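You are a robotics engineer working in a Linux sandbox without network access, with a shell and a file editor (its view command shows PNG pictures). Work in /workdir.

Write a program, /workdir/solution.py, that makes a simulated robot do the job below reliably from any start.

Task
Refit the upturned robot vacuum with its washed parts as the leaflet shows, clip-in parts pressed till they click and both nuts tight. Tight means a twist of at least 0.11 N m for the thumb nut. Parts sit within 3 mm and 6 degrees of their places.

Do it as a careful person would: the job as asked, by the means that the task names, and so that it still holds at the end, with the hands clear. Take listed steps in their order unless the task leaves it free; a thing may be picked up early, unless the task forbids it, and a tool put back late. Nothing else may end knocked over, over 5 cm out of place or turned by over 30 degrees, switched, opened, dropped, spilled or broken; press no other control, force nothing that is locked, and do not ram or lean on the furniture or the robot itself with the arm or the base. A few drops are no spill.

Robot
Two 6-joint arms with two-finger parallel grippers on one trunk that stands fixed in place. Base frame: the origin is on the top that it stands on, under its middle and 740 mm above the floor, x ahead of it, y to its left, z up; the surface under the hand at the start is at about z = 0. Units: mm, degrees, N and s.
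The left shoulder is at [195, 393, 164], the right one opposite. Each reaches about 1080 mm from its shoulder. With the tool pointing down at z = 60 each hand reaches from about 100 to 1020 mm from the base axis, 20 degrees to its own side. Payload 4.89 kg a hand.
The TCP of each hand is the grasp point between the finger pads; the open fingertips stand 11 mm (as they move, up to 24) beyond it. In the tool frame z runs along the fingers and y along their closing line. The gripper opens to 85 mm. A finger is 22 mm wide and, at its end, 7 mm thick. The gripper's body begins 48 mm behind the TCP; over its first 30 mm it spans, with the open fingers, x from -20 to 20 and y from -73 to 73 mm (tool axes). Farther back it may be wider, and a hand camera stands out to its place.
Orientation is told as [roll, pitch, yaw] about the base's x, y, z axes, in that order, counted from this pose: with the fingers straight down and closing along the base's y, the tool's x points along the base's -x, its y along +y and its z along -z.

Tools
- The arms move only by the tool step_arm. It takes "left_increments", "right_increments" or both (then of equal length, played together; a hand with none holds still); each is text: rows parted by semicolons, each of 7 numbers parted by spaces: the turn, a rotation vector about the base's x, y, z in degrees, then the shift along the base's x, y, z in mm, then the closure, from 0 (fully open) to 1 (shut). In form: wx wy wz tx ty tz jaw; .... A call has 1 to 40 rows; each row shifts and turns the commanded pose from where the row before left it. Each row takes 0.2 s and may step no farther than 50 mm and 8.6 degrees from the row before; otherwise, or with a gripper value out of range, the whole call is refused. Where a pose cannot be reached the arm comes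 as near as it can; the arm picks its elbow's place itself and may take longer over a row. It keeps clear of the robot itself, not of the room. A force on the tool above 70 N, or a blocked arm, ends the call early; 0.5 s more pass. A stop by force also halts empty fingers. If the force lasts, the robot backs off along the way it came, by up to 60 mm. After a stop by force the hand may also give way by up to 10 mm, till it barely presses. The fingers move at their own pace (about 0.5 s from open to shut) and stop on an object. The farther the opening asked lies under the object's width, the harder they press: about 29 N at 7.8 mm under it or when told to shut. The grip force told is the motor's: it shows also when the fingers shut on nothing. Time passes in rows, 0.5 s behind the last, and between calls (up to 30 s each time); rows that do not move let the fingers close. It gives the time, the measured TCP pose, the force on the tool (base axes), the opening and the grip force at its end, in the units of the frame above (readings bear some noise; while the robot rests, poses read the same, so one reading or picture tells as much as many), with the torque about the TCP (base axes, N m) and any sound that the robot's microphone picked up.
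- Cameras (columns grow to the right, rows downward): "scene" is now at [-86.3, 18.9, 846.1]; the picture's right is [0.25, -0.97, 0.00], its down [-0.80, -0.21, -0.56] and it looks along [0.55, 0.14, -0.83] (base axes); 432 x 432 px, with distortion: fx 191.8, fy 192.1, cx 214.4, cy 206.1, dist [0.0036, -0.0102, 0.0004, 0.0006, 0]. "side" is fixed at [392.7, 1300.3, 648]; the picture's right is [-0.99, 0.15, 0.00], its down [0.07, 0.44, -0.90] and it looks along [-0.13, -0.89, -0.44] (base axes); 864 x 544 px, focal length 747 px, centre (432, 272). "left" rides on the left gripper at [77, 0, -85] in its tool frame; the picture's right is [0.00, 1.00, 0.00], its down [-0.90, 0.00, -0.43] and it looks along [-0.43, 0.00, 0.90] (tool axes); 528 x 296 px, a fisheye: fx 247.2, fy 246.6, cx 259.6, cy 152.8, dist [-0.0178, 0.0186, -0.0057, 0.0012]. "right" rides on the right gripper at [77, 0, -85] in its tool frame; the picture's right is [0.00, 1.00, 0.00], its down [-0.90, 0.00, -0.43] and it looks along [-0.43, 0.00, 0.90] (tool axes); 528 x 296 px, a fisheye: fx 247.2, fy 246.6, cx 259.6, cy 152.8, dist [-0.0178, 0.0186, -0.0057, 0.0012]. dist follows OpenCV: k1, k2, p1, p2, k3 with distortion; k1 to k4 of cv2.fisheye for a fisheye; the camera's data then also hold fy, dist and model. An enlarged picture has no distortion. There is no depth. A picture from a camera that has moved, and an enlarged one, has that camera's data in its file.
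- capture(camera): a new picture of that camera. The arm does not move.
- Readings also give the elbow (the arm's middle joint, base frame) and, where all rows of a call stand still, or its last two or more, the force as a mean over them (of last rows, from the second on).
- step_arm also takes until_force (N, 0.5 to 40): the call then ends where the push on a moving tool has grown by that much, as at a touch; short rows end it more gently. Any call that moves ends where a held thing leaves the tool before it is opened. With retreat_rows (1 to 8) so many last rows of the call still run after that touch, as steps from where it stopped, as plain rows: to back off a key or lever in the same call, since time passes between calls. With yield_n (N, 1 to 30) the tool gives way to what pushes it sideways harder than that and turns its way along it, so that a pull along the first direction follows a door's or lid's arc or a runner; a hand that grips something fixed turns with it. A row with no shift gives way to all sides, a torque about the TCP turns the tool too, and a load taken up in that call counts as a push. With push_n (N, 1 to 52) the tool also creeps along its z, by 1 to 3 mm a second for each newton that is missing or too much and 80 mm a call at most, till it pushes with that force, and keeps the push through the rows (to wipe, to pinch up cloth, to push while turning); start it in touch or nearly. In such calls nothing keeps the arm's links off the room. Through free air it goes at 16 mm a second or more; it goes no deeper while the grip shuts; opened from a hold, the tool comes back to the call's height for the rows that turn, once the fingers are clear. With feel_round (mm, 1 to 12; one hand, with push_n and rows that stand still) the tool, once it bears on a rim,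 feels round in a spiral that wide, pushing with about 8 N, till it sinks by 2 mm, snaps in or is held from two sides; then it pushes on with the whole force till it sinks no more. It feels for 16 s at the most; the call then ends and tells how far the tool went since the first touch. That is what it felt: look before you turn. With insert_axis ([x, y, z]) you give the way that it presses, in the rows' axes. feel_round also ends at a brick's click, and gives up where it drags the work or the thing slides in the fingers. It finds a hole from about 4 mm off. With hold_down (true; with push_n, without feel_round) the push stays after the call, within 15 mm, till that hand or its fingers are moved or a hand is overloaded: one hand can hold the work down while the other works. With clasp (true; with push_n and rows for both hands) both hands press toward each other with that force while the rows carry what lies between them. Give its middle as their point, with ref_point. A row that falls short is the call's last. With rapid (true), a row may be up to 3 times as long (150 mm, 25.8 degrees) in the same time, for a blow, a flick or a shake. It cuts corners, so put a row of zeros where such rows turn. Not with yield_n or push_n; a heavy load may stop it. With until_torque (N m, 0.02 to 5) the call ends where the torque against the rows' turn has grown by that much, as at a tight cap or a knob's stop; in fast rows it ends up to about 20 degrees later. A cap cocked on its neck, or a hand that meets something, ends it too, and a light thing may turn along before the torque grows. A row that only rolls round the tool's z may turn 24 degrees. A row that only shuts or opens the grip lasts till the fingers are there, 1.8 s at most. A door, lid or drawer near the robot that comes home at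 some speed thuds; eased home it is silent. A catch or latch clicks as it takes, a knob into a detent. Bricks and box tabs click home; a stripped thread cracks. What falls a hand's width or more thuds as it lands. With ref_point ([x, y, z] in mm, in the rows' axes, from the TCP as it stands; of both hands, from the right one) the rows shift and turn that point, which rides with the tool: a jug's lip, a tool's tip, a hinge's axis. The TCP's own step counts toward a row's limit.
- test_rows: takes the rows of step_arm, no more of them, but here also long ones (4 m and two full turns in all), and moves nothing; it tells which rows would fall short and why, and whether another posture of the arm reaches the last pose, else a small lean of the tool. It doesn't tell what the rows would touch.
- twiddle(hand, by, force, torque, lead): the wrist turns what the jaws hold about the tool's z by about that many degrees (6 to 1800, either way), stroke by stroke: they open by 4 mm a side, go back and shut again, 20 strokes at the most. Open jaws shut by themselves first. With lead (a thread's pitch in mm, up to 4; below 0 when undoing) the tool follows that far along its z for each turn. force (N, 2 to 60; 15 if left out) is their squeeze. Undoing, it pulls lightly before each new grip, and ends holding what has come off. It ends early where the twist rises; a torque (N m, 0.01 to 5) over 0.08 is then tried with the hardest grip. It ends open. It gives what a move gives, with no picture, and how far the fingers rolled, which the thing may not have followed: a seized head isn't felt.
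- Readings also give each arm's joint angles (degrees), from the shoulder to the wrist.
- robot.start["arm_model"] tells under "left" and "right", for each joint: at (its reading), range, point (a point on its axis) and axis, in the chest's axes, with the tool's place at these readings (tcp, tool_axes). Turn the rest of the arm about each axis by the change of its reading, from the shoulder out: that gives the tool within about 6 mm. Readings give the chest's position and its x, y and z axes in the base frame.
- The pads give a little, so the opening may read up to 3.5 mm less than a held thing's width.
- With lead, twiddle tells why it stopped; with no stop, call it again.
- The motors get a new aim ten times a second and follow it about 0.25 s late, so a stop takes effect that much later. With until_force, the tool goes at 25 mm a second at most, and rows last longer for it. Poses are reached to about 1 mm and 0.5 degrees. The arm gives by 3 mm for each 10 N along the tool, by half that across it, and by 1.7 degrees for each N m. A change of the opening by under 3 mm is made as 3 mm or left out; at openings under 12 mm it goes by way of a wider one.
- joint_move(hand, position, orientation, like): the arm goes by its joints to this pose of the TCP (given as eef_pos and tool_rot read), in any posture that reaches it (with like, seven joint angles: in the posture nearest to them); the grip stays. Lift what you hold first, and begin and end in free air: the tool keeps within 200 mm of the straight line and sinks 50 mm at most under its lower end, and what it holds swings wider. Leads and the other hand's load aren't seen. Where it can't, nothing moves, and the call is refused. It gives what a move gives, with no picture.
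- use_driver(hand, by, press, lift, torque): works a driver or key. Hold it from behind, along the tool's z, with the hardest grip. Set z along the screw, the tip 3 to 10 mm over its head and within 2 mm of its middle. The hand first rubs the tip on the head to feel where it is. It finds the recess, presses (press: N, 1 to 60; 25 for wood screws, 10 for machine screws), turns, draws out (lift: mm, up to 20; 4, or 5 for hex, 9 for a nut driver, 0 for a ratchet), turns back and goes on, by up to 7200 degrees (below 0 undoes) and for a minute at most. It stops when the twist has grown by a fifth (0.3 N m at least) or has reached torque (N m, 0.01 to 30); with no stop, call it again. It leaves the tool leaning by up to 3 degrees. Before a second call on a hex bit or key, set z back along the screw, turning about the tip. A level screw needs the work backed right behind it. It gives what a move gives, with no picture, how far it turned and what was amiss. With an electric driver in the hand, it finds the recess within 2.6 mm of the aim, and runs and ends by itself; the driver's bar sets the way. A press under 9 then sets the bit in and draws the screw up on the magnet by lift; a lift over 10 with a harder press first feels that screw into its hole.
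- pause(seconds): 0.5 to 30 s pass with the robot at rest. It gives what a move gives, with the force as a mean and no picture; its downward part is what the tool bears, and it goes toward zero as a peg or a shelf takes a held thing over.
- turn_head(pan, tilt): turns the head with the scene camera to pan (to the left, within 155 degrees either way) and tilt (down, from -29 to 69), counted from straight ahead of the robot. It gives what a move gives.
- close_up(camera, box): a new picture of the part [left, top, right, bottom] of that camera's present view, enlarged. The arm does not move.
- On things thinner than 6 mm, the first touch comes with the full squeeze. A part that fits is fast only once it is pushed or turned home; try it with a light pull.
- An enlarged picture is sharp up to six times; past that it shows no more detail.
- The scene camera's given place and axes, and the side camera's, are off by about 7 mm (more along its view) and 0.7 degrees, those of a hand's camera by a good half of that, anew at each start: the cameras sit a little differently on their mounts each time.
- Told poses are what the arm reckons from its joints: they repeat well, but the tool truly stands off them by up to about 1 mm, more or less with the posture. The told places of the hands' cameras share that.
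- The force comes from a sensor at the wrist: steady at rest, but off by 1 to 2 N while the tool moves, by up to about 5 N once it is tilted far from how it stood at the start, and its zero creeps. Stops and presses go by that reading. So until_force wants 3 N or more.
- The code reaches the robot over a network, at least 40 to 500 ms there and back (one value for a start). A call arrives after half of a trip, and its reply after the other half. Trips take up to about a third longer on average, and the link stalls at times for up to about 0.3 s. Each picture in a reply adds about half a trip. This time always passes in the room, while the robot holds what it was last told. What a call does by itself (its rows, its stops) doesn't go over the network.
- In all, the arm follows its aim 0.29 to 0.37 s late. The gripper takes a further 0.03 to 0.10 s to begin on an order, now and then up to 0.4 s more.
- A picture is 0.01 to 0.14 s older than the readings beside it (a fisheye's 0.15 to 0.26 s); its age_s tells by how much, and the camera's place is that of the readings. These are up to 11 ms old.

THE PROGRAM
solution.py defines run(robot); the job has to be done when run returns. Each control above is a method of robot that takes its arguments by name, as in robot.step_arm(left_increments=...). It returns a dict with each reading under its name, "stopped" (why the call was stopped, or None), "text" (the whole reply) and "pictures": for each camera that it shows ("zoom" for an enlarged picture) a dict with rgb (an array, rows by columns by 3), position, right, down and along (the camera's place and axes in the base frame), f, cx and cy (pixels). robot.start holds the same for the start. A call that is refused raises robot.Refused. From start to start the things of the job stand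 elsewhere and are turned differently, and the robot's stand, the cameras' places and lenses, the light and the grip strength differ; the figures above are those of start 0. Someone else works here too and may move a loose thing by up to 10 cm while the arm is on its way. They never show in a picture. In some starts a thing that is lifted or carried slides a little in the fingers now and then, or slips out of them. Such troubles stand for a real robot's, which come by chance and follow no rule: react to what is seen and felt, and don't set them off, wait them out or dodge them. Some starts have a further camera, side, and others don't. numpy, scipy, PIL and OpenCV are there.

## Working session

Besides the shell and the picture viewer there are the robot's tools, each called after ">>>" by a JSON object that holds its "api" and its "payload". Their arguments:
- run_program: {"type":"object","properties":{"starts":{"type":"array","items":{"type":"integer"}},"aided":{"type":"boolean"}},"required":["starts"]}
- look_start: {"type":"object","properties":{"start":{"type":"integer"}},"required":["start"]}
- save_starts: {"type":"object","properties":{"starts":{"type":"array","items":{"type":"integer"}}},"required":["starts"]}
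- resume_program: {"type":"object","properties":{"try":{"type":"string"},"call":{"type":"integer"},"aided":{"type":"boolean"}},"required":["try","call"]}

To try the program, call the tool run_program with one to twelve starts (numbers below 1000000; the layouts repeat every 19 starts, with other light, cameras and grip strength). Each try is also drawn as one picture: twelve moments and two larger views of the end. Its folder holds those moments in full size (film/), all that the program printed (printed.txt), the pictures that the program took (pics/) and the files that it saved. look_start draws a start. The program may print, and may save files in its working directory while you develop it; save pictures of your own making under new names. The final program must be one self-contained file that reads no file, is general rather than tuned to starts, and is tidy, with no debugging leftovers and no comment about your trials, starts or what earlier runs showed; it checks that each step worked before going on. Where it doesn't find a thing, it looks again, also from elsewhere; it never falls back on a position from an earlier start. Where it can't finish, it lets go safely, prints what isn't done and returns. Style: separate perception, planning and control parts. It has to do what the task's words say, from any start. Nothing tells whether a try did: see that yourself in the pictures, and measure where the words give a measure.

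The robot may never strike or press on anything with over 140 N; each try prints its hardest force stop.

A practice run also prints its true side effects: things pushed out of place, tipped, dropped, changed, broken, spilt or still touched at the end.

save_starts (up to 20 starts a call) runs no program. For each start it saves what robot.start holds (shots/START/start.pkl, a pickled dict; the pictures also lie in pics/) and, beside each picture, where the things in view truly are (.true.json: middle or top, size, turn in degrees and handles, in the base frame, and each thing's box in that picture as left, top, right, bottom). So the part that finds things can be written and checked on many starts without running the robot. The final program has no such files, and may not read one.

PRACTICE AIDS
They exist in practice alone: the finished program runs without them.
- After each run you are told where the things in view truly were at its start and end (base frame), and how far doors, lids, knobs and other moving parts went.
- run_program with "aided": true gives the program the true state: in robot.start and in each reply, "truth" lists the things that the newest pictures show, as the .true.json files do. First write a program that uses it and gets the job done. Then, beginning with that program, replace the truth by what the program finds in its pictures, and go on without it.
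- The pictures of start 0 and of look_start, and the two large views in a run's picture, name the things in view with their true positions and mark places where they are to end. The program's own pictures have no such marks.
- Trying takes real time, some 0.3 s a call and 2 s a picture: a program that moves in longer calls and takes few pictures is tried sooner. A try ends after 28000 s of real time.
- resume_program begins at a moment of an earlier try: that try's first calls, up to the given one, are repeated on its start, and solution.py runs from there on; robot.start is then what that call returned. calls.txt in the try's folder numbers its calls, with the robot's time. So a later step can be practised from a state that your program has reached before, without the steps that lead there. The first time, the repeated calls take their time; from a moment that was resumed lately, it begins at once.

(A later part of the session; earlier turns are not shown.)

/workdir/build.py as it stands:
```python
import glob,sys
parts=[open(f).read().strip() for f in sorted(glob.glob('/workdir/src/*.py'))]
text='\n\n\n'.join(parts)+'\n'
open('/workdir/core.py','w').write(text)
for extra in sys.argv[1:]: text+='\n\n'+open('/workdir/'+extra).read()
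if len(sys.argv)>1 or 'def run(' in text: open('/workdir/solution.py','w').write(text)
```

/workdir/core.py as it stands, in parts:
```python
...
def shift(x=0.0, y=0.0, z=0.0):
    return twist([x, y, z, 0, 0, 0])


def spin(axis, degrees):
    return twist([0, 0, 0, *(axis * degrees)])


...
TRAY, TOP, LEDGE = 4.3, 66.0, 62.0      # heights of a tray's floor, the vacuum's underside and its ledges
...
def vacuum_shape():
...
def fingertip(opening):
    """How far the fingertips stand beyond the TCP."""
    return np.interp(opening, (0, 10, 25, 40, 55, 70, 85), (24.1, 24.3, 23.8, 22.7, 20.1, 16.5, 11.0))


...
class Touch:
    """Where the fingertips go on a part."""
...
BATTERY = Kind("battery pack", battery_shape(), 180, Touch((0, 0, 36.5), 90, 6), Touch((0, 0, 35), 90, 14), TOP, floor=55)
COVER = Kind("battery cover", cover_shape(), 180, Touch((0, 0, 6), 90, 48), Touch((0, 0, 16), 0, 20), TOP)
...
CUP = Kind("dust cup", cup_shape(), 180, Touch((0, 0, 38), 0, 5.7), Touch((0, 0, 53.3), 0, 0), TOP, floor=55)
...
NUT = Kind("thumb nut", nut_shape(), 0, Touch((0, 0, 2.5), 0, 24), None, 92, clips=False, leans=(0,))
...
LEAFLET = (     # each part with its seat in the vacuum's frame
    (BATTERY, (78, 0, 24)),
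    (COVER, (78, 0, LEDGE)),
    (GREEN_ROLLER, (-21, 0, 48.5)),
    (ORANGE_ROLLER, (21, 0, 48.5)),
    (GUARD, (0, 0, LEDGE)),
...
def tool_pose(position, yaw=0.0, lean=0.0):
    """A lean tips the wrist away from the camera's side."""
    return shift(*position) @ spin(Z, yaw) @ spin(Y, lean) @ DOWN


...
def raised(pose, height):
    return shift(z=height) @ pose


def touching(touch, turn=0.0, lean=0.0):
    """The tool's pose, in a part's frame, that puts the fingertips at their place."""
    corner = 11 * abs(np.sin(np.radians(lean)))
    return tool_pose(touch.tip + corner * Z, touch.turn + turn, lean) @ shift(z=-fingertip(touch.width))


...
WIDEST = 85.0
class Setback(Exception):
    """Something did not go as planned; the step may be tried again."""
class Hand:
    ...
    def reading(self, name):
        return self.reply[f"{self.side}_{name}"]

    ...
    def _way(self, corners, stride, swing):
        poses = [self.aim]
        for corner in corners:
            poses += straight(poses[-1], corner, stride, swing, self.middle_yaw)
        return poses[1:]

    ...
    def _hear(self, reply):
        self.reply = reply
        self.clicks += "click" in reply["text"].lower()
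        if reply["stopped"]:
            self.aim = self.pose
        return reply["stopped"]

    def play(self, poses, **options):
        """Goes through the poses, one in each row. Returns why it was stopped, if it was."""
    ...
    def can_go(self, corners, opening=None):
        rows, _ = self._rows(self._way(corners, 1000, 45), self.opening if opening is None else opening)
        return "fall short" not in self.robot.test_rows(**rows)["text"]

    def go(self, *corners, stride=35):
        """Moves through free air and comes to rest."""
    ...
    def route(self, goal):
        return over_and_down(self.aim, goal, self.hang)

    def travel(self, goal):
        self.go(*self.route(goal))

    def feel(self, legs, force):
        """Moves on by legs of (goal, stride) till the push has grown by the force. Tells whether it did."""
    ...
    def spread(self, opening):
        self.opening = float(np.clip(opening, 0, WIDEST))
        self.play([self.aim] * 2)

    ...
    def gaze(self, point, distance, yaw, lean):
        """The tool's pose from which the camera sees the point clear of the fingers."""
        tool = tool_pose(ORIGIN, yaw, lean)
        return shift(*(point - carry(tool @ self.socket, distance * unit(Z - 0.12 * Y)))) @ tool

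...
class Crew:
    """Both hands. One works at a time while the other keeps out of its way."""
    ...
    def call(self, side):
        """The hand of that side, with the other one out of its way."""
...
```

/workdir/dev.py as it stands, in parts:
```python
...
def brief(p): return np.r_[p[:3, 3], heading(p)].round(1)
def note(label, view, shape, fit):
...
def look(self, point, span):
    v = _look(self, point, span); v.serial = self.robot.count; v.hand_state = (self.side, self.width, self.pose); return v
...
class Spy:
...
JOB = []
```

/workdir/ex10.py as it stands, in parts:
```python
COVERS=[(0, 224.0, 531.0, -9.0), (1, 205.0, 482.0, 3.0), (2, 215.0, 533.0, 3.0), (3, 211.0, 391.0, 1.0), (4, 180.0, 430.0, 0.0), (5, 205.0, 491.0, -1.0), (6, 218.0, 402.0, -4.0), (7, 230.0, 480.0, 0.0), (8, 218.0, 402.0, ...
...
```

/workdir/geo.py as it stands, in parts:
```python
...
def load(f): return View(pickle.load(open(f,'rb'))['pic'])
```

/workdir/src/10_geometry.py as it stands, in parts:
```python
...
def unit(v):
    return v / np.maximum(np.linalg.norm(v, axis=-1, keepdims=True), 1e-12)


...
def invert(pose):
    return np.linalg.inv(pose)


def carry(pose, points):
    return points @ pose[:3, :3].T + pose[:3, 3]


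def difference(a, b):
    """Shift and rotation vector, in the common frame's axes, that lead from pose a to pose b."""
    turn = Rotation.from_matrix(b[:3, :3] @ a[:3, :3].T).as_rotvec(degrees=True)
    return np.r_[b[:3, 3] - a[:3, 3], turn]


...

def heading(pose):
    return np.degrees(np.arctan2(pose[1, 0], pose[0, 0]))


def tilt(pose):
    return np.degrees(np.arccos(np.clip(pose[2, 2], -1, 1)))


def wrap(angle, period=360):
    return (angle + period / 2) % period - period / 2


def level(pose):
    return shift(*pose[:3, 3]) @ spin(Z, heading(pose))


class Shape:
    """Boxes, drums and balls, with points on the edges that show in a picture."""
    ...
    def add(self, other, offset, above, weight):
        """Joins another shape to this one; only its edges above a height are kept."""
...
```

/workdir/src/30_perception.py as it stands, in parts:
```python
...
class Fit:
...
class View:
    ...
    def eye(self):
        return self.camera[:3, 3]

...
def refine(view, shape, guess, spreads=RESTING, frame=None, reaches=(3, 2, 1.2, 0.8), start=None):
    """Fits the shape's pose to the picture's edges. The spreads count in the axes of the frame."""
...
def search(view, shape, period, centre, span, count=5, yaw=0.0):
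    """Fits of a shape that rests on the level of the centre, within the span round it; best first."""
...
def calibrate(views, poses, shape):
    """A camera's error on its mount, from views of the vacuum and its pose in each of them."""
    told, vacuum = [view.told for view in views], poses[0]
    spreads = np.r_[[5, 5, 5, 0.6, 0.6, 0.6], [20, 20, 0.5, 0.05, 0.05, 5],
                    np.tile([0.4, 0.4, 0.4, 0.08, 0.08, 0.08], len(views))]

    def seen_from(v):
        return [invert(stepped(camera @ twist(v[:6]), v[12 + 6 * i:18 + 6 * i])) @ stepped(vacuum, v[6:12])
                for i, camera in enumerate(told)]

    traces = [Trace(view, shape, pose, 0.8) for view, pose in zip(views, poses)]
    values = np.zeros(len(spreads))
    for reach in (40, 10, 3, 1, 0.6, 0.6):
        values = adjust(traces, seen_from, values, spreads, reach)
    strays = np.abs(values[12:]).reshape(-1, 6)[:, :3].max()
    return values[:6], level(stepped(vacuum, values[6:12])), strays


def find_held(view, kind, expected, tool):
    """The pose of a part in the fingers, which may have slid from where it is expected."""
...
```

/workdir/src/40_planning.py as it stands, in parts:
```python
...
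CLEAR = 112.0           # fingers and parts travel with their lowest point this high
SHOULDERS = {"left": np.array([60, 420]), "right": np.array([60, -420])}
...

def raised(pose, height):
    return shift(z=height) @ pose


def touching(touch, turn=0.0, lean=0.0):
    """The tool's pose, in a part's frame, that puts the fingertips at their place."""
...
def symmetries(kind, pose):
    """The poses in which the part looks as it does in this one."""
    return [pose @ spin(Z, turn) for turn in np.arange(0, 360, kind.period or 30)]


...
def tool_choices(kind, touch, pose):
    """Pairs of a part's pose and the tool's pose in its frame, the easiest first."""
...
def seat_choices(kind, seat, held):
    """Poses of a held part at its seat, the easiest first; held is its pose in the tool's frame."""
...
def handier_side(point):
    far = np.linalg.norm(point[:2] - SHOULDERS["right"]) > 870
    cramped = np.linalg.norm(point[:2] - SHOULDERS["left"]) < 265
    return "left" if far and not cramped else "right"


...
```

>>> {"api": "run_program", "payload": {"starts": [4]}}

```text
start 4: the program ran to its end; ended at 92 s after 241 calls; force stops 0; side effects: none; picture: runs/013_start4/film.png
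truly, at the start (base frame, mm): robot vacuum middle [310.0, 50.0, 46.0], turned -90.0 degrees; battery pack middle [238.0, 435.0, 28.0], turned -90.0 degrees; orange roller middle [355.0, 400.0, 18.0], turned -90.0 degrees; green roller middle [300.0, 400.0, 18.0], turned -90.0 degrees; side brush middle [453.0, 275.0, 11.0], turned -90.0 degrees; side brush middle [368.0, 275.0, 11.0], turned -90.0 degrees; dust cup middle [441.0, -213.0, 31.0], turned -87.0 degrees; foam filter middle [359.0, -192.0, 29.0], turned -87.0 degrees; pleated filter middle [364.0, -277.0, 29.0], turned -87.0 degrees; mop pad middle [185.0, -243.0, 10.0], turned -87.0 degrees; mop pad middle [190.0, -333.0, 10.0], turned -87.0 degrees; battery cover middle [180.0, 430.0, 12.0], turned -90.0 degrees; drive module middle [205.0, 340.0, 30.0], turned -90.0 degrees; drive module middle [205.0, 274.0, 30.0], turned -90.0 degrees; castor middle [275.0, -283.0, 24.0], turned -87.0 degrees; roller guard middle [438.0, 400.0, 11.0], turned -90.0 degrees
truly, at the end (base frame, mm): robot vacuum middle [310.0, 50.0, 46.0], turned -90.0 degrees; battery pack middle [238.0, 435.0, 28.0], turned -90.0 degrees; orange roller middle [355.0, 400.0, 18.0], turned -90.0 degrees; green roller middle [300.0, 400.0, 18.0], turned -90.0 degrees; side brush middle [453.0, 275.0, 11.0], turned -90.0 degrees; side brush middle [368.0, 275.0, 11.0], turned -90.0 degrees; dust cup middle [441.0, -213.0, 31.0], turned -87.0 degrees; foam filter middle [359.0, -192.0, 29.0], turned -87.0 degrees; pleated filter middle [364.0, -277.0, 29.0], turned -87.0 degrees; mop pad middle [185.0, -243.0, 10.0], turned -87.0 degrees; mop pad middle [190.0, -333.0, 10.0], turned -87.0 degrees; battery cover middle [180.0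, 430.0, 12.0], turned -90.0 degrees; drive module middle [205.0, 340.0, 30.0], turned -90.0 degrees; drive module middle [205.0, 274.0, 30.0], turned -90.0 degrees; castor middle [275.0, -283.0, 24.0], turned -87.0 degrees; roller guard middle [438.0, 400.0, 11.0], turned -90.0 degrees
0 (224,531,-9)  d0:[(180, 15), (180, 30)]
     drag:[]  wide:[]
1 (205,482,3)  d0:[] d20:[] d35:[(180, 15), (180, 30)]
     drag:[]  wide:[]
2 (215,533,3)  d0:[(180, 15), (180, 30)]
     drag:[]  wide:[]
3 (211,391,1)  d0:[] d20:[(0, 0), (180, 0), (180, 15), (180, 30)]
     drag:[(180, 0), (0, 15), (0, 30)]  wide:[(180, 0), (0, 15), (0, 30)]
4 (180,430,0)  d0:[] d20:[] d35:[] d50:[] d58:[(0, 0), (180, 0), (180, 15), (180, 30)]
     drag:[(0, 30)]  wide:[(0, 30)]
5 (205,491,-1)  d0:[] d20:[(180, 15)]
     drag:[]  wide:[]
9 (207,408,-2)  d0:[] d20:[(180, 30)]
     drag:[(180, 0), (0, 15), (0, 30)]  wide:[(180, 0), (0, 15), (0, 30)]
11 (204,532,-1)  d0:[(180, 15), (180, 30)]
     drag:[]  wide:[]
12 (196,486,5)  d0:[] d20:[] d35:[(180, 15)]
     drag:[]  wide:[]
15 (199,435,6)  d0:[] d20:[] d35:[(180, 30)]
     drag:[(180, 0), (0, 15)]  wide:[(180, 0), (0, 15)]
18 (180,530,0)  d0:[] d20:[(180, 15)]
     drag:[]  wide:[]
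```

```bash
cd /workdir; head -1 ex10.py > ex11.py; cat >> ex11.py <<'E'
def run(robot):
    crew=Crew(robot); crew.call("left"); h=crew.call("right"); h.travel(tool_pose((330,300,200)))
    def ok(part,touch,flip,lean,op,up=60):
        tool=part@touching(touch,flip,lean)
        return h.can_go(h.route(raised(tool,up))+[tool,shift(50)@tool],op)
    for s,x,y,yaw in COVERS+[(99,180,480,0)]:
        if s not in (1,4,5,12,15,18,99): continue
        part=shift(x,y,TRAY)@spin(Z,yaw); o="%d (%d,%d,%d) "%(s,x,y,yaw)
        o+=" drag:%s"%[(f,l) for l in (0,15,30) for f in (-90,-60,-30,0,90,135,180) if ok(part,Touch((8,0,16),0,14),f,l,14)]
        print(o)
E
python3 build.py ex11.py
```

```text
(no output)
```

>>> {"api": "run_program", "payload": {"starts": [4]}}

```text
start 4: the program ran to its end; ended at 63 s after 150 calls; force stops 0; side effects: none; picture: runs/014_start4/film.png
truly, at the start (base frame, mm): robot vacuum middle [310.0, 50.0, 46.0], turned -90.0 degrees; battery pack middle [238.0, 435.0, 28.0], turned -90.0 degrees; orange roller middle [355.0, 400.0, 18.0], turned -90.0 degrees; green roller middle [300.0, 400.0, 18.0], turned -90.0 degrees; side brush middle [453.0, 275.0, 11.0], turned -90.0 degrees; side brush middle [368.0, 275.0, 11.0], turned -90.0 degrees; dust cup middle [441.0, -213.0, 31.0], turned -87.0 degrees; foam filter middle [359.0, -192.0, 29.0], turned -87.0 degrees; pleated filter middle [364.0, -277.0, 29.0], turned -87.0 degrees; mop pad middle [185.0, -243.0, 10.0], turned -87.0 degrees; mop pad middle [190.0, -333.0, 10.0], turned -87.0 degrees; battery cover middle [180.0, 430.0, 12.0], turned -90.0 degrees; drive module middle [205.0, 340.0, 30.0], turned -90.0 degrees; drive module middle [205.0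, 274.0, 30.0], turned -90.0 degrees; castor middle [275.0, -283.0, 24.0], turned -87.0 degrees; roller guard middle [438.0, 400.0, 11.0], turned -90.0 degrees
truly, at the end (base frame, mm): robot vacuum middle [310.0, 50.0, 46.0], turned -90.0 degrees; battery pack middle [238.0, 435.0, 28.0], turned -90.0 degrees; orange roller middle [355.0, 400.0, 18.0], turned -90.0 degrees; green roller middle [300.0, 400.0, 18.0], turned -90.0 degrees; side brush middle [453.0, 275.0, 11.0], turned -90.0 degrees; side brush middle [368.0, 275.0, 11.0], turned -90.0 degrees; dust cup middle [441.0, -213.0, 31.0], turned -87.0 degrees; foam filter middle [359.0, -192.0, 29.0], turned -87.0 degrees; pleated filter middle [364.0, -277.0, 29.0], turned -87.0 degrees; mop pad middle [185.0, -243.0, 10.0], turned -87.0 degrees; mop pad middle [190.0, -333.0, 10.0], turned -87.0 degrees; battery cover middle [180.0, 430.0, 12.0], turned -90.0 degrees; drive module middle [205.0, 340.0, 30.0], turned -90.0 degrees; drive module middle [205.0, 274.0, 30.0], turned -90.0 degrees; castor middle [275.0, -283.0, 24.0], turned -87.0 degrees; roller guard middle [438.0, 400.0, 11.0], turned -90.0 degrees
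1 (205,482,3)  drag:[(-90, 15), (-60, 15), (-30, 15), (-60, 30), (-30, 30)]
4 (180,430,0)  drag:[(-30, 15), (-30, 30), (0, 30)]
5 (205,491,-1)  drag:[(-90, 15), (-60, 15), (-30, 15), (-60, 30), (-30, 30)]
12 (196,486,5)  drag:[(-60, 15), (-30, 15), (-60, 30), (-30, 30)]
15 (199,435,6)  drag:[(135, 0), (180, 0), (-60, 15), (-30, 15), (0, 15), (-60, 30), (-30, 30)]
18 (180,530,0)  drag:[(-60, 15)]
99 (180,480,0)  drag:[]
```

```bash
cd /workdir; python3 - <<'E'
s=open('/workdir/src/30_perception.py').read()
s=s.replace("told, vacuum = [view.told for view in views], poses[0]","told, vacuum = [view.told for view in views], raised(level(poses[0]), -poses[0][2, 3])")
open('/workdir/src/30_perception.py','w').write(s)
s=open('/workdir/src/40_planning.py').read()
s=s.replace('''def raised(pose, height):
    return shift(z=height) @ pose


''','')
open('/workdir/src/40_planning.py','w').write(s)
s=open('/workdir/src/10_geometry.py').read()
s=s.replace('''def heading(pose):''','''def raised(pose, height):
    return shift(z=height) @ pose


def heading(pose):''')
open('/workdir/src/10_geometry.py','w').write(s)
E
cat > src/60_job.py <<'E'
# ======================================================================================
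# The job
# ======================================================================================

BENCH = {"left": np.array([350, 380, TRAY]), "middle": np.array([340, 70, TOP]), "right": np.array([350, -250, TRAY])}


@dataclass
class Load:
    hand: Hand
    kind: Kind
    held: np.ndarray    # the part's pose in the tool's frame
    source: np.ndarray  # where it was taken from


class Job:
    def __init__(self, robot):
        self.robot, self.crew = robot, Crew(robot)
        self.vacuum, self.fitted = None, []
        self.overviews, self.emptied = {}, []
        self.load = None

    # ---- looking

    @property
    def body(self):
        """The vacuum's shape with what has been fitted so far."""
        shape = vacuum_shape()
        for kind, seat in self.fitted:
            shape.add(kind.shape, np.array(seat), TOP + 0.5, 0.3)
        return shape

    def overlook(self, hand, point, distance=370, span=320):
        for yaw, lean in ((0, 20), (0, 0), (90, 0), (-90, 0), (90, -15), (45, 0)):
            pose = hand.gaze(point, distance, yaw, lean)
            if hand.can_go(hand.route(pose)):
                hand.opening = WIDEST if self.load is None else hand.opening
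                hand.travel(pose)
                return hand.look(point, span)
        return None

    def survey(self, side):
        hand = self.crew.active
        view = self.overlook(hand, BENCH[side]) or self.overlook(self.crew.call(side), BENCH[side])
        self.overviews[side] = view
        self.emptied = [(kind, point) for kind, point in self.emptied if np.abs(point - BENCH[side]).max() > 220]

    def find_vacuum(self, hand):
        view = self.overlook(hand, BENCH["middle"], 330)
        fits = search(view, self.body, 360, BENCH["middle"] * [1, 1, 0], 120, 1)
        self.vacuum = level(fits[0].pose)
        note("vacuum", view, self.body, fits[0])

    def calibrate(self, hand):
        body, views, poses = self.body, [], []
        centre = carry(self.vacuum, TOP * Z)
        for yaw, lean, distance in ((-80, 0, 190), (-60, 25, 240), (0, 25, 170), (60, 25, 240), (80, 0, 190)):
            pose = hand.gaze(centre, distance, yaw, lean)
            if not hand.can_go(hand.route(pose)):
                print("no calibration view", yaw)
                continue
            hand.travel(pose)
            view = hand.look(centre, 130)
            fit = search(view, body, 0, self.vacuum[:3, 3], 25, 1, heading(self.vacuum))[0]
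            fit = refine(view, body, fit.pose, np.array([20, 20, 20, 1, 1, 5]))
            note("calibration", view, body, fit)
            views.append(view)
            poses.append(fit.pose)
        hand.mount, self.vacuum, strays = calibrate(views, poses, body)
        print(hand.side, "mount", hand.mount.round(2), "vacuum", brief(self.vacuum), "strays", round(strays, 2))

    def hand_for(self, side):
        hand = self.crew.call(side)
        if hand.mount is None:
            self.calibrate(hand)
        return hand

    def is_loose(self, fit):
        return np.linalg.norm(fit.pose[:2, 3] - self.vacuum[:2, 3]) > 160

    def remembered(self, kind):
        """The best fit of the part in the overviews that has not been visited yet."""
        fits = [(fit, view) for side, view in self.overviews.items()
                for fit in search(view, kind.shape, kind.period, BENCH[side], 200) if self.is_loose(fit)
                and not any(k is kind and np.linalg.norm(p - fit.pose[:3, 3]) < 20 for k, p in self.emptied)]
        fit, view = max(fits, key=lambda pair: pair[0].quality)
        note("rough " + kind.name, view, kind.shape, fit)
        return fit

    def rough_place(self, kind):
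        fit = self.remembered(kind)
        for side in ("left", "right"):
            if fit.quality < 0.5:
                self.survey(side)
                fit = self.remembered(kind)
        self.emptied.append((kind, fit.pose[:3, 3]))
        return fit.pose

    # ---- taking

    @staticmethod
    def lookout(tool, part):
        """The pose above a grip from which the part is looked at."""
        return raised(tool, 72)

    def reach_for(self, hand, kind, pose):
        for part, hold in tool_choices(kind, kind.grip, pose):
            tool = part @ hold
            if hand.can_go(hand.route(self.lookout(tool, part)) + [tool, raised(tool, CLEAR - part[2, 3])], kind.grip.width + 9):
                return part, hold
        return None

    def drag_closer(self, hand, kind, pose):
        """Draws a flat part out from beside the left arm's foot till it can be gripped."""
        pose = max(symmetries(kind, pose), key=lambda p: p[:2, 0] @ (p[:2, 3] - SHOULDERS["left"]))
        distance = next((d for d in (25, 40, 58) if self.reach_for(hand, kind, pose @ shift(d - 4))), 60)
        pull = shift(*distance * pose[:3, 0])
        for offset in (0, -15):
            for lean in (15, 30):
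                for yaw in (-45, -30, -60, 0):
                    point = carry(pose, np.array([8, 0, kind.push.tip[2]])) + offset * Y
                    tool = touching(Touch(point, yaw, 14), 0, lean)
                    if hand.can_go(hand.route(raised(tool, 50)) + [raised(tool, -3), pull @ tool], 14):
                        hand.opening = 14
                        hand.travel(raised(tool, 50))
                        if hand.feel([(raised(tool, 8), 5), (raised(tool, -6), 1)], 3):
                            print("  drag from", hand.pose[2, 3] - tool[2, 3], hand.reading("wrist_force"), distance, yaw, lean)
                            pressed = raised(hand.aim, -2.5)
                            hand.play([pressed] * 2)
                            print("  pressed", hand.reading("wrist_force"))
                            hand.play(hand._way([pull @ pressed], 5, 8))
                            print("  dragged", hand.reading("wrist_force"))
                        hand.go(raised(hand.aim, 50), stride=15)
                        return pull @ pose
        raise Setback(f"no hand reaches the {kind.name}")

    def plan_take(self, kind, pose):
        first = handier_side(pose[:3, 3])
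        for side in (first, "left" if first == "right" else "right"):
            hand = self.hand_for(side)
            plan = self.reach_for(hand, kind, pose)
            if not plan and kind is COVER and side == "right":
                plan = self.reach_for(hand, kind, self.drag_closer(hand, kind, pose))
            if plan:
                return hand, *plan
        raise Setback(f"no hand reaches the {kind.name}")

    def spot(self, hand, kind, pose):
        """Looks for the part where it is expected, then in all that the camera sees from here."""
        centre = pose[:3, 3] * [1, 1, 0] + TRAY * Z
        for span, reach in ((kind.shape.radius + 40, 25), (220, 130)):
            view = hand.look(centre + 15 * Z, span)
            fits = [fit for fit in search(view, kind.shape, kind.period, centre, reach) if self.is_loose(fit)]
            if fits:
                note("spot " + kind.name, view, kind.shape, fits[0])
            if fits and fits[0].quality > 0.5:
                return level(fits[0].pose)
        return None

    def take(self, kind):
        pose = None
        for _ in range(8):
            pose = self.rough_place(kind) if pose is None else pose
            hand, part, hold = self.plan_take(kind, pose)
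            hand.opening = max(kind.grip.width + 12, 60)
            hand.travel(self.lookout(part @ hold, part))
            pose = self.spot(hand, kind, part)
            if pose is None:
                continue
            found = min(symmetries(kind, pose), key=lambda p: abs(wrap(heading(p) - heading(part))))
            if not kind.period:
                found = shift(*pose[:3, 3]) @ spin(Z, heading(part))
            tool = found @ hold
            hand.opening = kind.grip.width + 10
            if np.abs(difference(part, found)).max() > 15 or not hand.can_go([raised(tool, 55), tool]):
                continue
            print("  tool", brief(tool), "lean", round(180 - tilt(tool)), hand.side)
            blocked = hand.feel([(raised(tool, 55), 5), (raised(tool, 6), 5), (tool, 3), (tool, 1)], 5)
            if not blocked:
                view = hand.look(carry(found, 10 * Z), kind.shape.radius + 15)
                fit = refine(view, kind.shape, found, np.array([3, 3, 0.6, 0.2, 0.2, 3]), reaches=(2, 1.2, 0.8))
                note("between " + kind.name, view, kind.shape, fit)
                if fit.support > 0.5:
                    slack = (invert(hand.pose) @ fit.pose @ hold)[:3, 3]
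                    hand.spread(kind.grip.width - kind.squeeze)
                    print("  width", hand.width, "grip", hand.reading("grip_force"), "slack", slack.round(2), "force", hand.reading("wrist_force"))
                    if -kind.squeeze + 1 < hand.width - kind.grip.width < 3 and hand.width > 2:
                        self.load = Load(hand, kind, shift(slack[0], 0, slack[2]) @ invert(hold), found)
                        hand.hang = tool[2, 3] - found[2, 3]
                        hand.go(raised(tool, 20), stride=7)
                        return
                    hand.spread(kind.grip.width + 10)
            print("  blocked" if blocked else "  not between the fingers", hand.pose[2, 3] - tool[2, 3])
            hand.go(raised(hand.aim, self.lookout(tool, found)[2, 3] - hand.aim[2, 3]), stride=15)
        raise Setback(f"could not take the {kind.name}")

    # ---- placing

    def place(self, seat):
        hand, kind, held = self.load.hand, self.load.kind, self.load.held

        def hover_pose(goal):
            tool = goal @ invert(held)
            ahead = unit(-tool[:3, 0] * [1, 1, 0])
            return shift(*20 * ahead) @ raised(tool, max(CLEAR, kind.entry + 40) - goal[2, 3])

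        choices = seat_choices(kind, self.vacuum @ shift(*seat), held)
        goal = next(goal for goal in choices if hand.can_go(hand.route(hover_pose(goal)) + [goal @ invert(held)]))
        on_vacuum = invert(self.vacuum) @ goal
        hand.travel(hover_pose(goal))
        tool = hand.pose
        view = hand.look((carry(tool @ held, 10 * Z) + goal[:3, 3] * [1, 1, 0] + TOP * Z) / 2, max(110, kind.shape.radius + 30))
        fit = find_held(view, kind, tool @ held, tool)
        note("held " + kind.name, view, kind.shape, fit)
        print("  in hand moved", difference(held, invert(tool) @ fit.pose).round(2), "width", hand.width)
        held = invert(tool) @ fit.pose
        view.blockers.append((kind.shape, fit.pose))
        anchor = refine(view, self.body, self.vacuum, np.array([20, 20, 0.5, 0.05, 0.05, 5]))
        note("anchor", view, self.body, anchor)
        self.vacuum = level(anchor.pose)
        goal = self.vacuum @ on_vacuum
        tool = goal @ invert(held)
        depth = kind.entry - seat[2]
        hand.go(raised(tool, depth + 6), stride=15)
        print("  over the seat", difference(raised(tool, depth + 6), hand.pose).round(2))
        tips = carry(tool, np.array([(x, y, fingertip(hand.width)) for x in (-11, 11) for y in (0,)]))[:, 2].min()
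        short = max(0.0, kind.floor + 0.7 + self.vacuum[2, 3] - tips)
        clicks = hand.clicks
        state = lambda: ("#%d" % self.robot.count, difference(tool, hand.pose).round(1), hand.reading("wrist_force"), "clicks", hand.clicks - clicks, hand.width)
        if short:
            stopped = hand.feel([(raised(tool, short), 1.5)], 6)
            print("  lowered short", short, stopped, *state())
        else:
            stopped = hand.feel([(raised(tool, max(depth - 5, 0)), 1.5), (raised(tool, min(4, max(depth - 5, 0))), 3), (raised(tool, -5), 1.5)], 6)
            print("  lowered", stopped, *state())
            if kind is NUT:
                for _ in range(3):
                    r = self.robot.twiddle(hand=hand.side, by=1800, force=15, torque=0.15, lead=1.25)
                    print({k: v for k, v in r.items() if not k.startswith(("left", "right", "chest", "head", "text"))})
                    hand._hear(r)
                    hand.aim = hand.pose
                    print("  twiddled", *state())
                    if r["stopped"] or "rose" in r["text"] or "tight" in r["text"]:
                        break
            else:
                stopped = hand.feel([(raised(hand.aim, -18), 1)], 30)
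                print("  pressed", stopped, *state())
        hand.spread(kind.grip.width + 5)
        self.load = None
        hand.hang = 30
        hand.go(raised(hand.aim, 30), stride=8)
        if kind.push and hand.clicks == clicks and (short or hand.pose[2, 3] - 30 - tool[2, 3] > 1.2):
            part, hold = next(pair for pair in tool_choices(kind, kind.push, goal))
            tool = part @ hold
            hand.opening = kind.push.width
            hand.travel(raised(tool, 30))
            stopped = hand.feel([(raised(tool, 10), 4), (raised(tool, -5), 1.5)], 6)
            print("  touched", stopped, *state())
            stopped = hand.feel([(raised(hand.aim, -18), 1)], 30)
            print("  pushed", stopped, *state())
            hand.go(raised(hand.aim, 30), stride=8)
        hand.opening = 70
        hand.go(raised(hand.aim, 30))
        view = hand.look(goal[:3, 3] * [1, 1, 0] + TOP * Z, 110)
        seated = Shape().add(kind.shape, np.zeros(3), TOP + 0.5 - seat[2] if kind is not BATTERY and kind is not CUP else 30, 1.0)
        fit = refine(view, seated, goal, np.array([3, 3, 3, 1, 1, 3]))
        note("seated " + kind.name, view, seated, fit)
        print("  seated off", difference(goal, fit.pose).round(2))
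        self.fitted.append((kind, seat))

    def start(self):
        self.crew.call("left")
        self.survey("left")
        right = self.crew.call("right")
        self.survey("right")
        self.find_vacuum(right)

    def step(self, kind, seat):
        print("==", kind.name, seat, "#%d" % self.robot.count, "t=%.0f" % self.crew.active.reply["time"])
        self.take(kind)
        self.place(seat)
E
cat > run1.py <<'E'
def run(robot):
    job = Job(Spy(robot)); JOB.append(job)
    job.start()
    for kind, seat in LEAFLET:
        try:
            job.step(kind, seat)
        except Exception:
            print(traceback.format_exc())
            hand = job.crew.active
            v = hand.look(carry(hand.pose, 100 * Z), 200); note("trouble", v, kind.shape, Fit(np.eye(4), 0, 0))
            if job.load is not None and hand.width > 2 and abs(hand.width - kind.grip.width) < 4: return
            job.load = None; hand.hang = 30; hand.opening = WIDEST
    job.overlook(job.crew.active, carry(job.vacuum, TOP * Z), 300, 170)
E
python3 build.py dev.py run1.py
```

```text
(no output)
```

>>> {"api": "run_program", "payload": {"starts": [0,4,1]}}

```text
start 0: the program ran to its end; ended at 1233 s after 644 calls; force stops 1, the hardest at 448 N; side effects: vac body on the floor; vac battery on the floor; vac cover on the floor; vac castor on the floor; vac nut0 on the floor; vac bin on the floor; picture: runs/015_start0/film.png
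truly, at the start (base frame, mm): robot vacuum middle [360.0, 100.0, 46.0], turned -90.0 degrees; battery pack middle [282.0, 527.0, 28.0], turned -99.0 degrees; orange roller middle [392.0, 474.0, 18.0], turned -99.0 degrees; green roller middle [337.0, 483.0, 18.0], turned -99.0 degrees; side brush middle [468.0, 335.0, 11.0], turned -99.0 degrees; side brush middle [384.0, 348.0, 11.0], turned -99.0 degrees; dust cup middle [485.0, -176.0, 31.0], turned -94.0 degrees; foam filter middle [407.0, -146.0, 29.0], turned -94.0 degrees; pleated filter middle [401.0, -231.0, 29.0], turned -94.0 degrees; mop pad middle [227.0, -175.0, 10.0], turned -94.0 degrees; mop pad middle [222.0, -265.0, 10.0], turned -94.0 degrees; battery cover middle [224.0, 531.0, 12.0], turned -99.0 degrees; drive module middle [234.0, 438.0, 30.0], turned -99.0 degrees; drive module middle [224.0, 373.0, 30.0], turned -99.0 degrees; castor middle [311.0, -226.0, 24.0], turned -94.0 degrees; roller guard middle [474.0, 461.0, 11.0], turned -99.0 degrees
truly, at the end (base frame, mm): robot vacuum middle [-1290.0, -1218.0, -700.0], turned -56.0 degrees; battery pack middle [-755.0, -977.0, -722.0], turned -177.0 degrees; orange roller middle [664.0, 62.0, 17.0], turned 146.0 degrees; green roller middle [584.0, -78.0, 17.0], turned 63.0 degrees; side brush middle [2.0, -1209.0, 7.0], turned 15.0 degrees; side brush middle [601.0, -410.0, 7.0], turned 9.0 degrees; dust cup middle [-1213.0, -1165.0, -712.0], turned -56.0 degrees; foam filter middle [251.0, -303.0, 28.0], turned 150.0 degrees; pleated filter middle [630.0, -99.0, 22.0], turned 173.0 degrees; mop pad middle [282.0, 3.0, 31.0], turned 178.0 degrees; mop pad middle [221.0, -265.0, 10.0], turned -94.0 degrees; battery cover middle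 [-335.0, -1337.0, -732.0], turned -99.0 degrees; drive module middle [278.0, -480.0, 31.0], turned -85.0 degrees; drive module middle [317.0, 52.0, 17.0], turned -133.0 degrees; castor middle [-1397.0, -1289.0, -715.0], turned -54.0 degrees; roller guard middle [627.0, -90.0, 24.0], turned -107.0 degrees
73
  tool [ 227.6 -175.1   26.7  180. ] lean 0 right
  [124] between mop pad [ 227.5 -175.1    4.2   -0. ] tilt 0.0 s0.86 n102 c0.44
  width 54.0 grip 22.9 slack [-0.03  0.11 -0.51] force [1.7, -0.9, 0.2]
  [125] held mop pad [283.1 -16.5 121.7 -88.5] tilt 0.2 s0.80 n82 c0.62
  in hand moved [ 0.45 -0.12  0.03 -0.    0.08  0.  ] width 54.0
  [126] anchor [359.8 101.6   0.3   1.7] tilt 0.0 s0.08 n13 c0.80
  over the seat [-0.14  0.16 -0.38  0.07  0.2  -0.22]
  lowered False #428 [ 0.2 -0.  -5.3  0.1  0.3 -0.2] [0.5, -2.0, 0.2] clicks 0 54.0
  pressed False #429 [  0.2   0.2 -23.    0.1   0.3  -0.2] [1.0, -0.9, 0.3] clicks 0 54.0
  [127] seated mop pad [284.1   3.1  76.6 -88.3] tilt 0.5 s0.35 n42 c0.80
  seated off [ 0.34  0.88  2.29 -0.02 -0.46 -0.  ]
== mop pad (-79, 97, 74) #434 t=953
  [128] rough mop pad [ 224.1 -261.8    4.6    0. ] tilt 0.0 s0.86 n101 c0.59
  [129] spot mop pad [ 222.2 -265.3    4.2    0. ] tilt 0.0 s0.73 n85 c0.59
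  tool [ 222.2 -265.3   26.5 -120. ] lean 0 left
  blocked 40.2328288646205
  [130] spot mop pad [ 222.  -265.5    4.1   -0. ] tilt 0.1 s0.72 n83 c0.60
  tool [ 222.  -265.5   26.3 -120. ] lean 0 left
  blocked 40.86430277954301
  [131] spot mop pad [ 222.  -265.4    4.1   -0. ] tilt 0.0 s0.71 n82 c0.60
  tool [ 222.  -265.4   26.4 -120. ] lean 0 left
  blocked 41.204016487858155
  [132] spot mop pad [ 221.7 -265.6    4.     0. ] tilt 0.1 s0.72 n83 c0.60
  tool [ 221.7 -265.6   26.3 -120. ] lean 0 left
  blocked 40.738931921269995
  [133] spot mop pad [ 221.4 -265.6    4.2    0. ] tilt 0.0 s0.73 n85 c0.62
  tool [ 221.4 -265.6   26.5 -120. ] lean 0 left
  blocked 41.7482141055247
  [134] spot mop pad [ 221.3 -265.6    4.2   -0. ] tilt 0.0 s0.72 n85 c0.67
  tool [ 221.3 -265.6   26.4 -120. ] lean 0 left
  blocked 41.3620886685876
  [135] spot mop pad [ 221.9 -265.6    4.1   -0. ] tilt 0.0 s0.72 n84 c0.68
  tool [ 221.9 -265.6   26.4 -120. ] lean 0 left
  blocked 40.68186731234853
  [136] spot mop pad [ 221.6 -265.5    4.1   -0. ] tilt 0.0 s0.75 n87 c0.68
  tool [ 221.6 -265.5   26.3 -120. ] lean 0 left
  blocked 40.56859159021373
Traceback (most recent call last):
  File "solution.py", line 1262, in run
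    job.step(kind, seat)
    ~~~~~~~~^^^^^^^^^^^^
  File "solution.py", line 1219, in step
    self.take(kind)
    ~~~~~~~~~^^^^^^
  File "solution.py", line 1134, in take
    raise Setback(f"could not take the {kind.name}")
<run_path>.Setback: could not take the mop pad

  [137] trouble [0. 0. 0. 0.] tilt 0.0 s0.00 n0 c1.00

start 4: the program ran to its end; ended at 1216 s after 500 calls; force stops 0; side effects: none; picture: runs/015_start4/film.png
truly, at the start (base frame, mm): robot vacuum middle [310.0, 50.0, 46.0], turned -90.0 degrees; battery pack middle [238.0, 435.0, 28.0], turned -90.0 degrees; orange roller middle [355.0, 400.0, 18.0], turned -90.0 degrees; green roller middle [300.0, 400.0, 18.0], turned -90.0 degrees; side brush middle [453.0, 275.0, 11.0], turned -90.0 degrees; side brush middle [368.0, 275.0, 11.0], turned -90.0 degrees; dust cup middle [441.0, -213.0, 31.0], turned -87.0 degrees; foam filter middle [359.0, -192.0, 29.0], turned -87.0 degrees; pleated filter middle [364.0, -277.0, 29.0], turned -87.0 degrees; mop pad middle [185.0, -243.0, 10.0], turned -87.0 degrees; mop pad middle [190.0, -333.0, 10.0], turned -87.0 degrees; battery cover middle [180.0, 430.0, 12.0], turned -90.0 degrees; drive module middle [205.0, 340.0, 30.0], turned -90.0 degrees; drive module middle [205.0, 274.0, 30.0], turned -90.0 degrees; castor middle [275.0, -283.0, 24.0], turned -87.0 degrees; roller guard middle [438.0, 400.0, 11.0], turned -90.0 degrees
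truly, at the end (base frame, mm): robot vacuum middle [310.0, 50.0, 46.0], turned -90.0 degrees; battery pack middle [387.0, 49.0, 48.0], turned -90.0 degrees; orange roller middle [331.0, 50.0, 63.0], turned -90.0 degrees; green roller middle [288.0, 50.0, 63.0], turned 90.0 degrees; side brush middle [407.0, 139.0, 73.0], turned -90.0 degrees; side brush middle [406.0, -40.0, 73.0], turned -90.0 degrees; dust cup middle [216.0, 51.0, 51.0], turned -90.0 degrees; foam filter middle [215.0, 77.0, 53.0], turned 90.0 degrees; pleated filter middle [216.0, 25.0, 53.0], turned 90.0 degrees; mop pad middle [185.0, -243.0, 10.0], turned -87.0 degrees; mop pad middle [190.0, -333.0, 10.0], turned -87.0 degrees; battery cover middle [388.0, 49.0, 70.0], turned 90.0 degrees; drive module middle [310.0, 162.0, 68.0], turned -90.0 degrees; drive module middle [309.0, -62.0, 67.0], turned -90.0 degrees; castor middle [437.0, 49.0, 70.0], turned -77.0 degrees; roller guard middle [310.0, 49.0, 70.0], turned -90.0 degrees
0] clicks 0 23.5
  pushed True #419 [ 1.1  0.8 15.3 -0.1  0.  -0.3] [0.9, 1.1, 1.6] clicks 0 23.5
  [119] seated mop disc [228.2 -47.3  50.6  -0.2] tilt 0.1 s0.23 n17 c0.80
  seated off [-1.55 -0.02  1.27  0.07 -0.09 -0.  ]
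== mop disc (-79, 97, 48.75) #422 t=1130
  [120] rough mop disc [ 270.3 -204.1    3.6    0. ] tilt 0.0 s0.67 n57 c0.82
  [121] spot mop disc [ 269.2 -202.5    4.1    0. ] tilt 0.0 s0.92 n79 c0.87
  tool [ 269.2 -202.5   54.5 -180. ] lean 0 right
  [122] between mop disc [ 269.2 -202.6    4.2    0. ] tilt 0.0 s0.92 n56 c0.70
  width 18.0 grip 31.9 slack [ 0.06 -0.22  0.19] force [0.8, 0.8, 0.7]
  [123] held mop disc [250.6 146.7 112.5  -0.5] tilt 0.1 s0.98 n46 c0.59
  in hand moved [-0.34 -0.01 -0.01 -0.    0.04 -0.  ] width 18.0
  [124] anchor [309.2  49.6   0.4  -0.3] tilt 0.0 s0.85 n110 c0.80
  over the seat [-0.08 -0.17  0.28 -0.1   0.04 -0.16]
  lowered True #435 [ 0.2  0.1  2.3 -0.1  0.  -0.2] [-0.6, 1.3, 0.7] clicks 0 18.0
  pressed True #436 [ 0.4 -0.2 -0.5 -0.1  0.  -0.2] [0.3, 0.7, 0.6] clicks 0 18.0
  [125] seated mop disc [230.9 146.8  49.9  -0.3] tilt 0.0 s0.98 n71 c0.80
  seated off [ 0.09 -0.21  0.77  0.04  0.01  0.  ]
== mop pad (-79, -97, 74) #440 t=1164
  [126] rough mop pad [ 187.1 -243.9    3.7    0. ] tilt 0.0 s0.79 n95 c0.59
Traceback (most recent call last):
  File "solution.py", line 1262, in run
    job.step(kind, seat)
    ~~~~~~~~^^^^^^^^^^^^
  File "solution.py", line 1219, in step
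    self.take(kind)
    ~~~~~~~~~^^^^^^
  File "solution.py", line 1103, in take
    hand, part, hold = self.plan_take(kind, pose)
                       ~~~~~~~~~~~~~~^^^^^^^^^^^^
  File "solution.py", line 1085, in plan_take
    raise Setback(f"no hand reaches the {kind.name}")
<run_path>.Setback: no hand reaches the mop pad

  [127] trouble [0. 0. 0. 0.] tilt 0.0 s0.00 n0 c1.00
== mop pad (-79, 97, 74) #468 t=1181
  [128] rough mop pad [ 192.7 -332.5    4.     0. ] tilt 0.0 s0.72 n86 c0.69
Traceback (most recent call last):
  File "solution.py", line 1262, in run
    job.step(kind, seat)
    ~~~~~~~~^^^^^^^^^^^^
  File "solution.py", line 1219, in step
    self.take(kind)
    ~~~~~~~~~^^^^^^
  File "solution.py", line 1103, in take
    hand, part, hold = self.plan_take(kind, pose)
                       ~~~~~~~~~~~~~~^^^^^^^^^^^^
  File "solution.py", line 1085, in plan_take
    raise Setback(f"no hand reaches the {kind.name}")
<run_path>.Setback: no hand reaches the mop pad

  [129] trouble [0. 0. 0. 0.] tilt 0.0 s0.00 n0 c1.00

start 1: the program ran to its end; ended at 952 s after 504 calls; force stops 0; side effects: none; picture: runs/015_start1/film.png
truly, at the start (base frame, mm): robot vacuum middle [360.0, 100.0, 46.0], turned -90.0 degrees; battery pack middle [262.0, 489.0, 28.0], turned -87.0 degrees; orange roller middle [381.0, 460.0, 18.0], turned -87.0 degrees; green roller middle [326.0, 457.0, 18.0], turned -87.0 degrees; side brush middle [484.0, 339.0, 11.0], turned -87.0 degrees; side brush middle [399.0, 335.0, 11.0], turned -87.0 degrees; dust cup middle [503.0, -156.0, 31.0], turned -90.0 degrees; foam filter middle [423.0, -132.0, 29.0], turned -90.0 degrees; pleated filter middle [424.0, -217.0, 29.0], turned -90.0 degrees; mop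 pad middle [246.0, -173.0, 10.0], turned -90.0 degrees; mop pad middle [247.0, -263.0, 10.0], turned -90.0 degrees; battery cover middle [205.0, 482.0, 12.0], turned -87.0 degrees; drive module middle [234.0, 393.0, 30.0], turned -87.0 degrees; drive module middle [237.0, 327.0, 30.0], turned -87.0 degrees; castor middle [334.0, -217.0, 24.0], turned -90.0 degrees; roller guard middle [464.0, 463.0, 11.0], turned -87.0 degrees
truly, at the end (base frame, mm): robot vacuum middle [361.0, 100.0, 46.0], turned -90.0 degrees; battery pack middle [439.0, 101.0, 48.0], turned 90.0 degrees; orange roller middle [381.0, 101.0, 63.0], turned 90.0 degrees; green roller middle [339.0, 101.0, 63.0], turned 90.0 degrees; side brush middle [457.0, 189.0, 73.0], turned -89.0 degrees; side brush middle [456.0, 11.0, 73.0], turned -91.0 degrees; dust cup middle [267.0, 100.0, 51.0], turned -90.0 degrees; foam filter middle [266.0, 125.0, 53.0], turned 90.0 degrees; pleated filter middle [268.0, 75.0, 53.0], turned 90.0 degrees; mop pad middle [281.0, 4.0, 81.0], turned 0.0 degrees; mop pad middle [282.0, 197.0, 81.0], turned 31.0 degrees; battery cover middle [439.0, 100.0, 70.0], turned 90.0 degrees; drive module middle [361.0, 212.0, 67.0], turned -90.0 degrees; drive module middle [360.0, -12.0, 68.0], turned -90.0 degrees; castor middle [488.0, 100.0, 70.0], turned -90.0 degrees; roller guard middle [360.0, 100.0, 70.0], turned -90.0 degrees
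2
  width 18.0 grip 31.2 slack [ 0.41  0.5  -0.02] force [-0.1, -0.8, 0.2]
  [124] held mop disc [301.4 197.3 112.1   0.1] tilt 0.1 s0.95 n44 c0.64
  in hand moved [-0.29  0.08 -0.01  0.01 -0.02  0.  ] width 18.0
  [125] anchor [360.6 100.4   0.5  -0.1] tilt 0.0 s0.87 n107 c0.80
  over the seat [-0.43 -0.71  0.07  0.09  0.08  0.17]
  lowered True #444 [-0.3 -0.2  1.9  0.1  0.1  0.2] [0.3, 0.1, 0.8] clicks 0 18.0
  pressed True #445 [ 0.3 -0.2  0.1  0.1  0.1  0.2] [0.0, -0.1, 1.2] clicks 0 18.0
  [126] seated mop disc [281.7 197.4  50.3  -0.1] tilt 0.0 s0.98 n72 c0.80
  seated off [-0.01 -0.09  0.98  0.01 -0.01 -0.  ]
== mop pad (-79, -97, 74) #449 t=865
  [127] rough mop pad [ 242.1 -175.1    4.4   -0. ] tilt 0.0 s0.75 n88 c0.87
  [128] spot mop pad [ 246.5 -172.6    4.3    0. ] tilt 0.0 s0.84 n98 c0.65
  tool [ 246.5 -172.6   26.5  180. ] lean 0 right
  [129] between mop pad [ 246.3 -172.5    4.    -0. ] tilt 0.1 s0.83 n89 c0.47
  width 54.0 grip 43.6 slack [0.2  0.19 0.24] force [0.0, -0.4, 0.5]
  [130] held mop pad [281.   23.8 122.4  90. ] tilt 0.2 s0.81 n69 c0.58
  in hand moved [-0.31  0.28  0.03  0.02  0.12  0.  ] width 54.0
  [131] anchor [360.7 100.5   0.9  -0.3] tilt 0.0 s0.83 n138 c0.80
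  over the seat [-0.31  0.2   0.22 -0.22 -0.02  0.26]
  lowered True #462 [-0.1  0.2  0.4 -0.2  0.1  0.3] [0.0, -0.1, 0.7] clicks 0 54.0
  pressed True #463 [ 0.1  0.4  0.3 -0.2  0.1  0.3] [0.5, -0.1, 1.7] clicks 0 54.0
  [132] seated mop pad [281.3   4.   75.2  89.7] tilt 0.1 s0.86 n101 c0.80
  seated off [ 0.07  0.14  0.29  0.09 -0.05  0.  ]
== mop pad (-79, 97, 74) #467 t=898
  [133] rough mop pad [ 242.6 -264.9    4.6   -0. ] tilt 0.0 s0.79 n92 c0.59
  [134] spot mop pad [ 247.2 -262.6    4.4    0. ] tilt 0.0 s0.87 n101 c0.77
  tool [ 247.2 -262.6   26.7  150. ] lean 0 left
  [135] between mop pad [ 247.4 -262.6    4.1  150. ] tilt 0.0 s0.84 n85 c0.38
  width 54.0 grip 43.2 slack [ 0.24 -0.14 -0.02] force [0.2, 0.9, 0.7]
  [136] held mop pad [282.9 217.3 122.  -90.1] tilt 0.1 s0.79 n67 c0.80
  in hand moved [ 0.57  0.03  0.09 -0.01  0.15  0.  ] width 54.0
  [137] anchor [360.3 100.3   0.2  -0. ] tilt 0.0 s0.90 n177 c0.80
  over the seat [ 0.54 -0.11 -0.22  0.35 -0.39  0.41]
  lowered True #496 [ 0.5 -0.3  0.9  0.3 -0.2  0.4] [0.6, 0.4, 1.2] clicks 0 54.0
  pressed True #497 [ 0.8 -0.5  0.7  0.2  0.1  0.3] [1.2, 0.8, 1.5] clicks 0 54.0
  [138] seated mop pad [282.4 197.3  74.4 -90. ] tilt 0.1 s0.88 n103 c0.80
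  seated off [ 1.1  -0.09  0.17  0.08  0.04 -0.  ]
```

```bash
cd /workdir; grep -n "STOPPED\|^==" runs/015_start0/printed.txt | head -40; grep -n "above 70\|too hard\|force on the tool" runs/015_start0/log.txt | grep -v "as much as was asked" | cut -c1-200 | head
```

```text
2:== battery pack (78, 0, 24) #11 t=20
22:== battery cover (78, 0, 62.0) #49 t=82
36:== green roller (-21, 0, 48.5) #70 t=121
57:== orange roller (21, 0, 48.5) #113 t=199
72:== roller guard (0, 0, 62.0) #137 t=246
86:== drive module (0, -112, 39.4) #156 t=282
100:== drive module (0, 112, 39.4) #179 t=334
114:== dust cup (-94, 0, 24) #199 t=372
128:== pleated filter (-94, -26, 27) #218 t=408
143:== foam filter (-94, 26, 27) #239 t=454
159:== dust lid (-94, 0, 62.0) #261 t=500
173:== castor (127, 0, 49.6) #282 t=540
187:== side brush (89, -89, 66.0) #301 t=574
201:== side brush (89, 89, 66.0) #320 t=608
215:== thumb nut (89, -89, 80.5) #339 t=642
231:  STOPPED the twist at the wrist rose to the torque asked for
236:== thumb nut (89, 89, 80.5) #360 t=824
248:  STOPPED the force on the tool passed its limit at 448 N (the readings are from after the stop); the commanded pose is now the measured one
266:== mop disc (-79, -97, 48.75) #378 t=852
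280:== mop disc (-79, 97, 48.75) #396 t=884
294:== mop pad (-79, -97, 74) #415 t=919
308:== mop pad (-79, 97, 74) #434 t=953
750:   -> time: 848.6 | left_eef_pos: [-49.4, 311.2, 499.6] | left_tool_rot: [0.1, -0.1, -74.8] | left_wrist_force: [0.2, 0.9, 0.1] | left_wrist_torque: [-0.12, 0.02, 0.0] | left_grip_width: 70.6 | le
```

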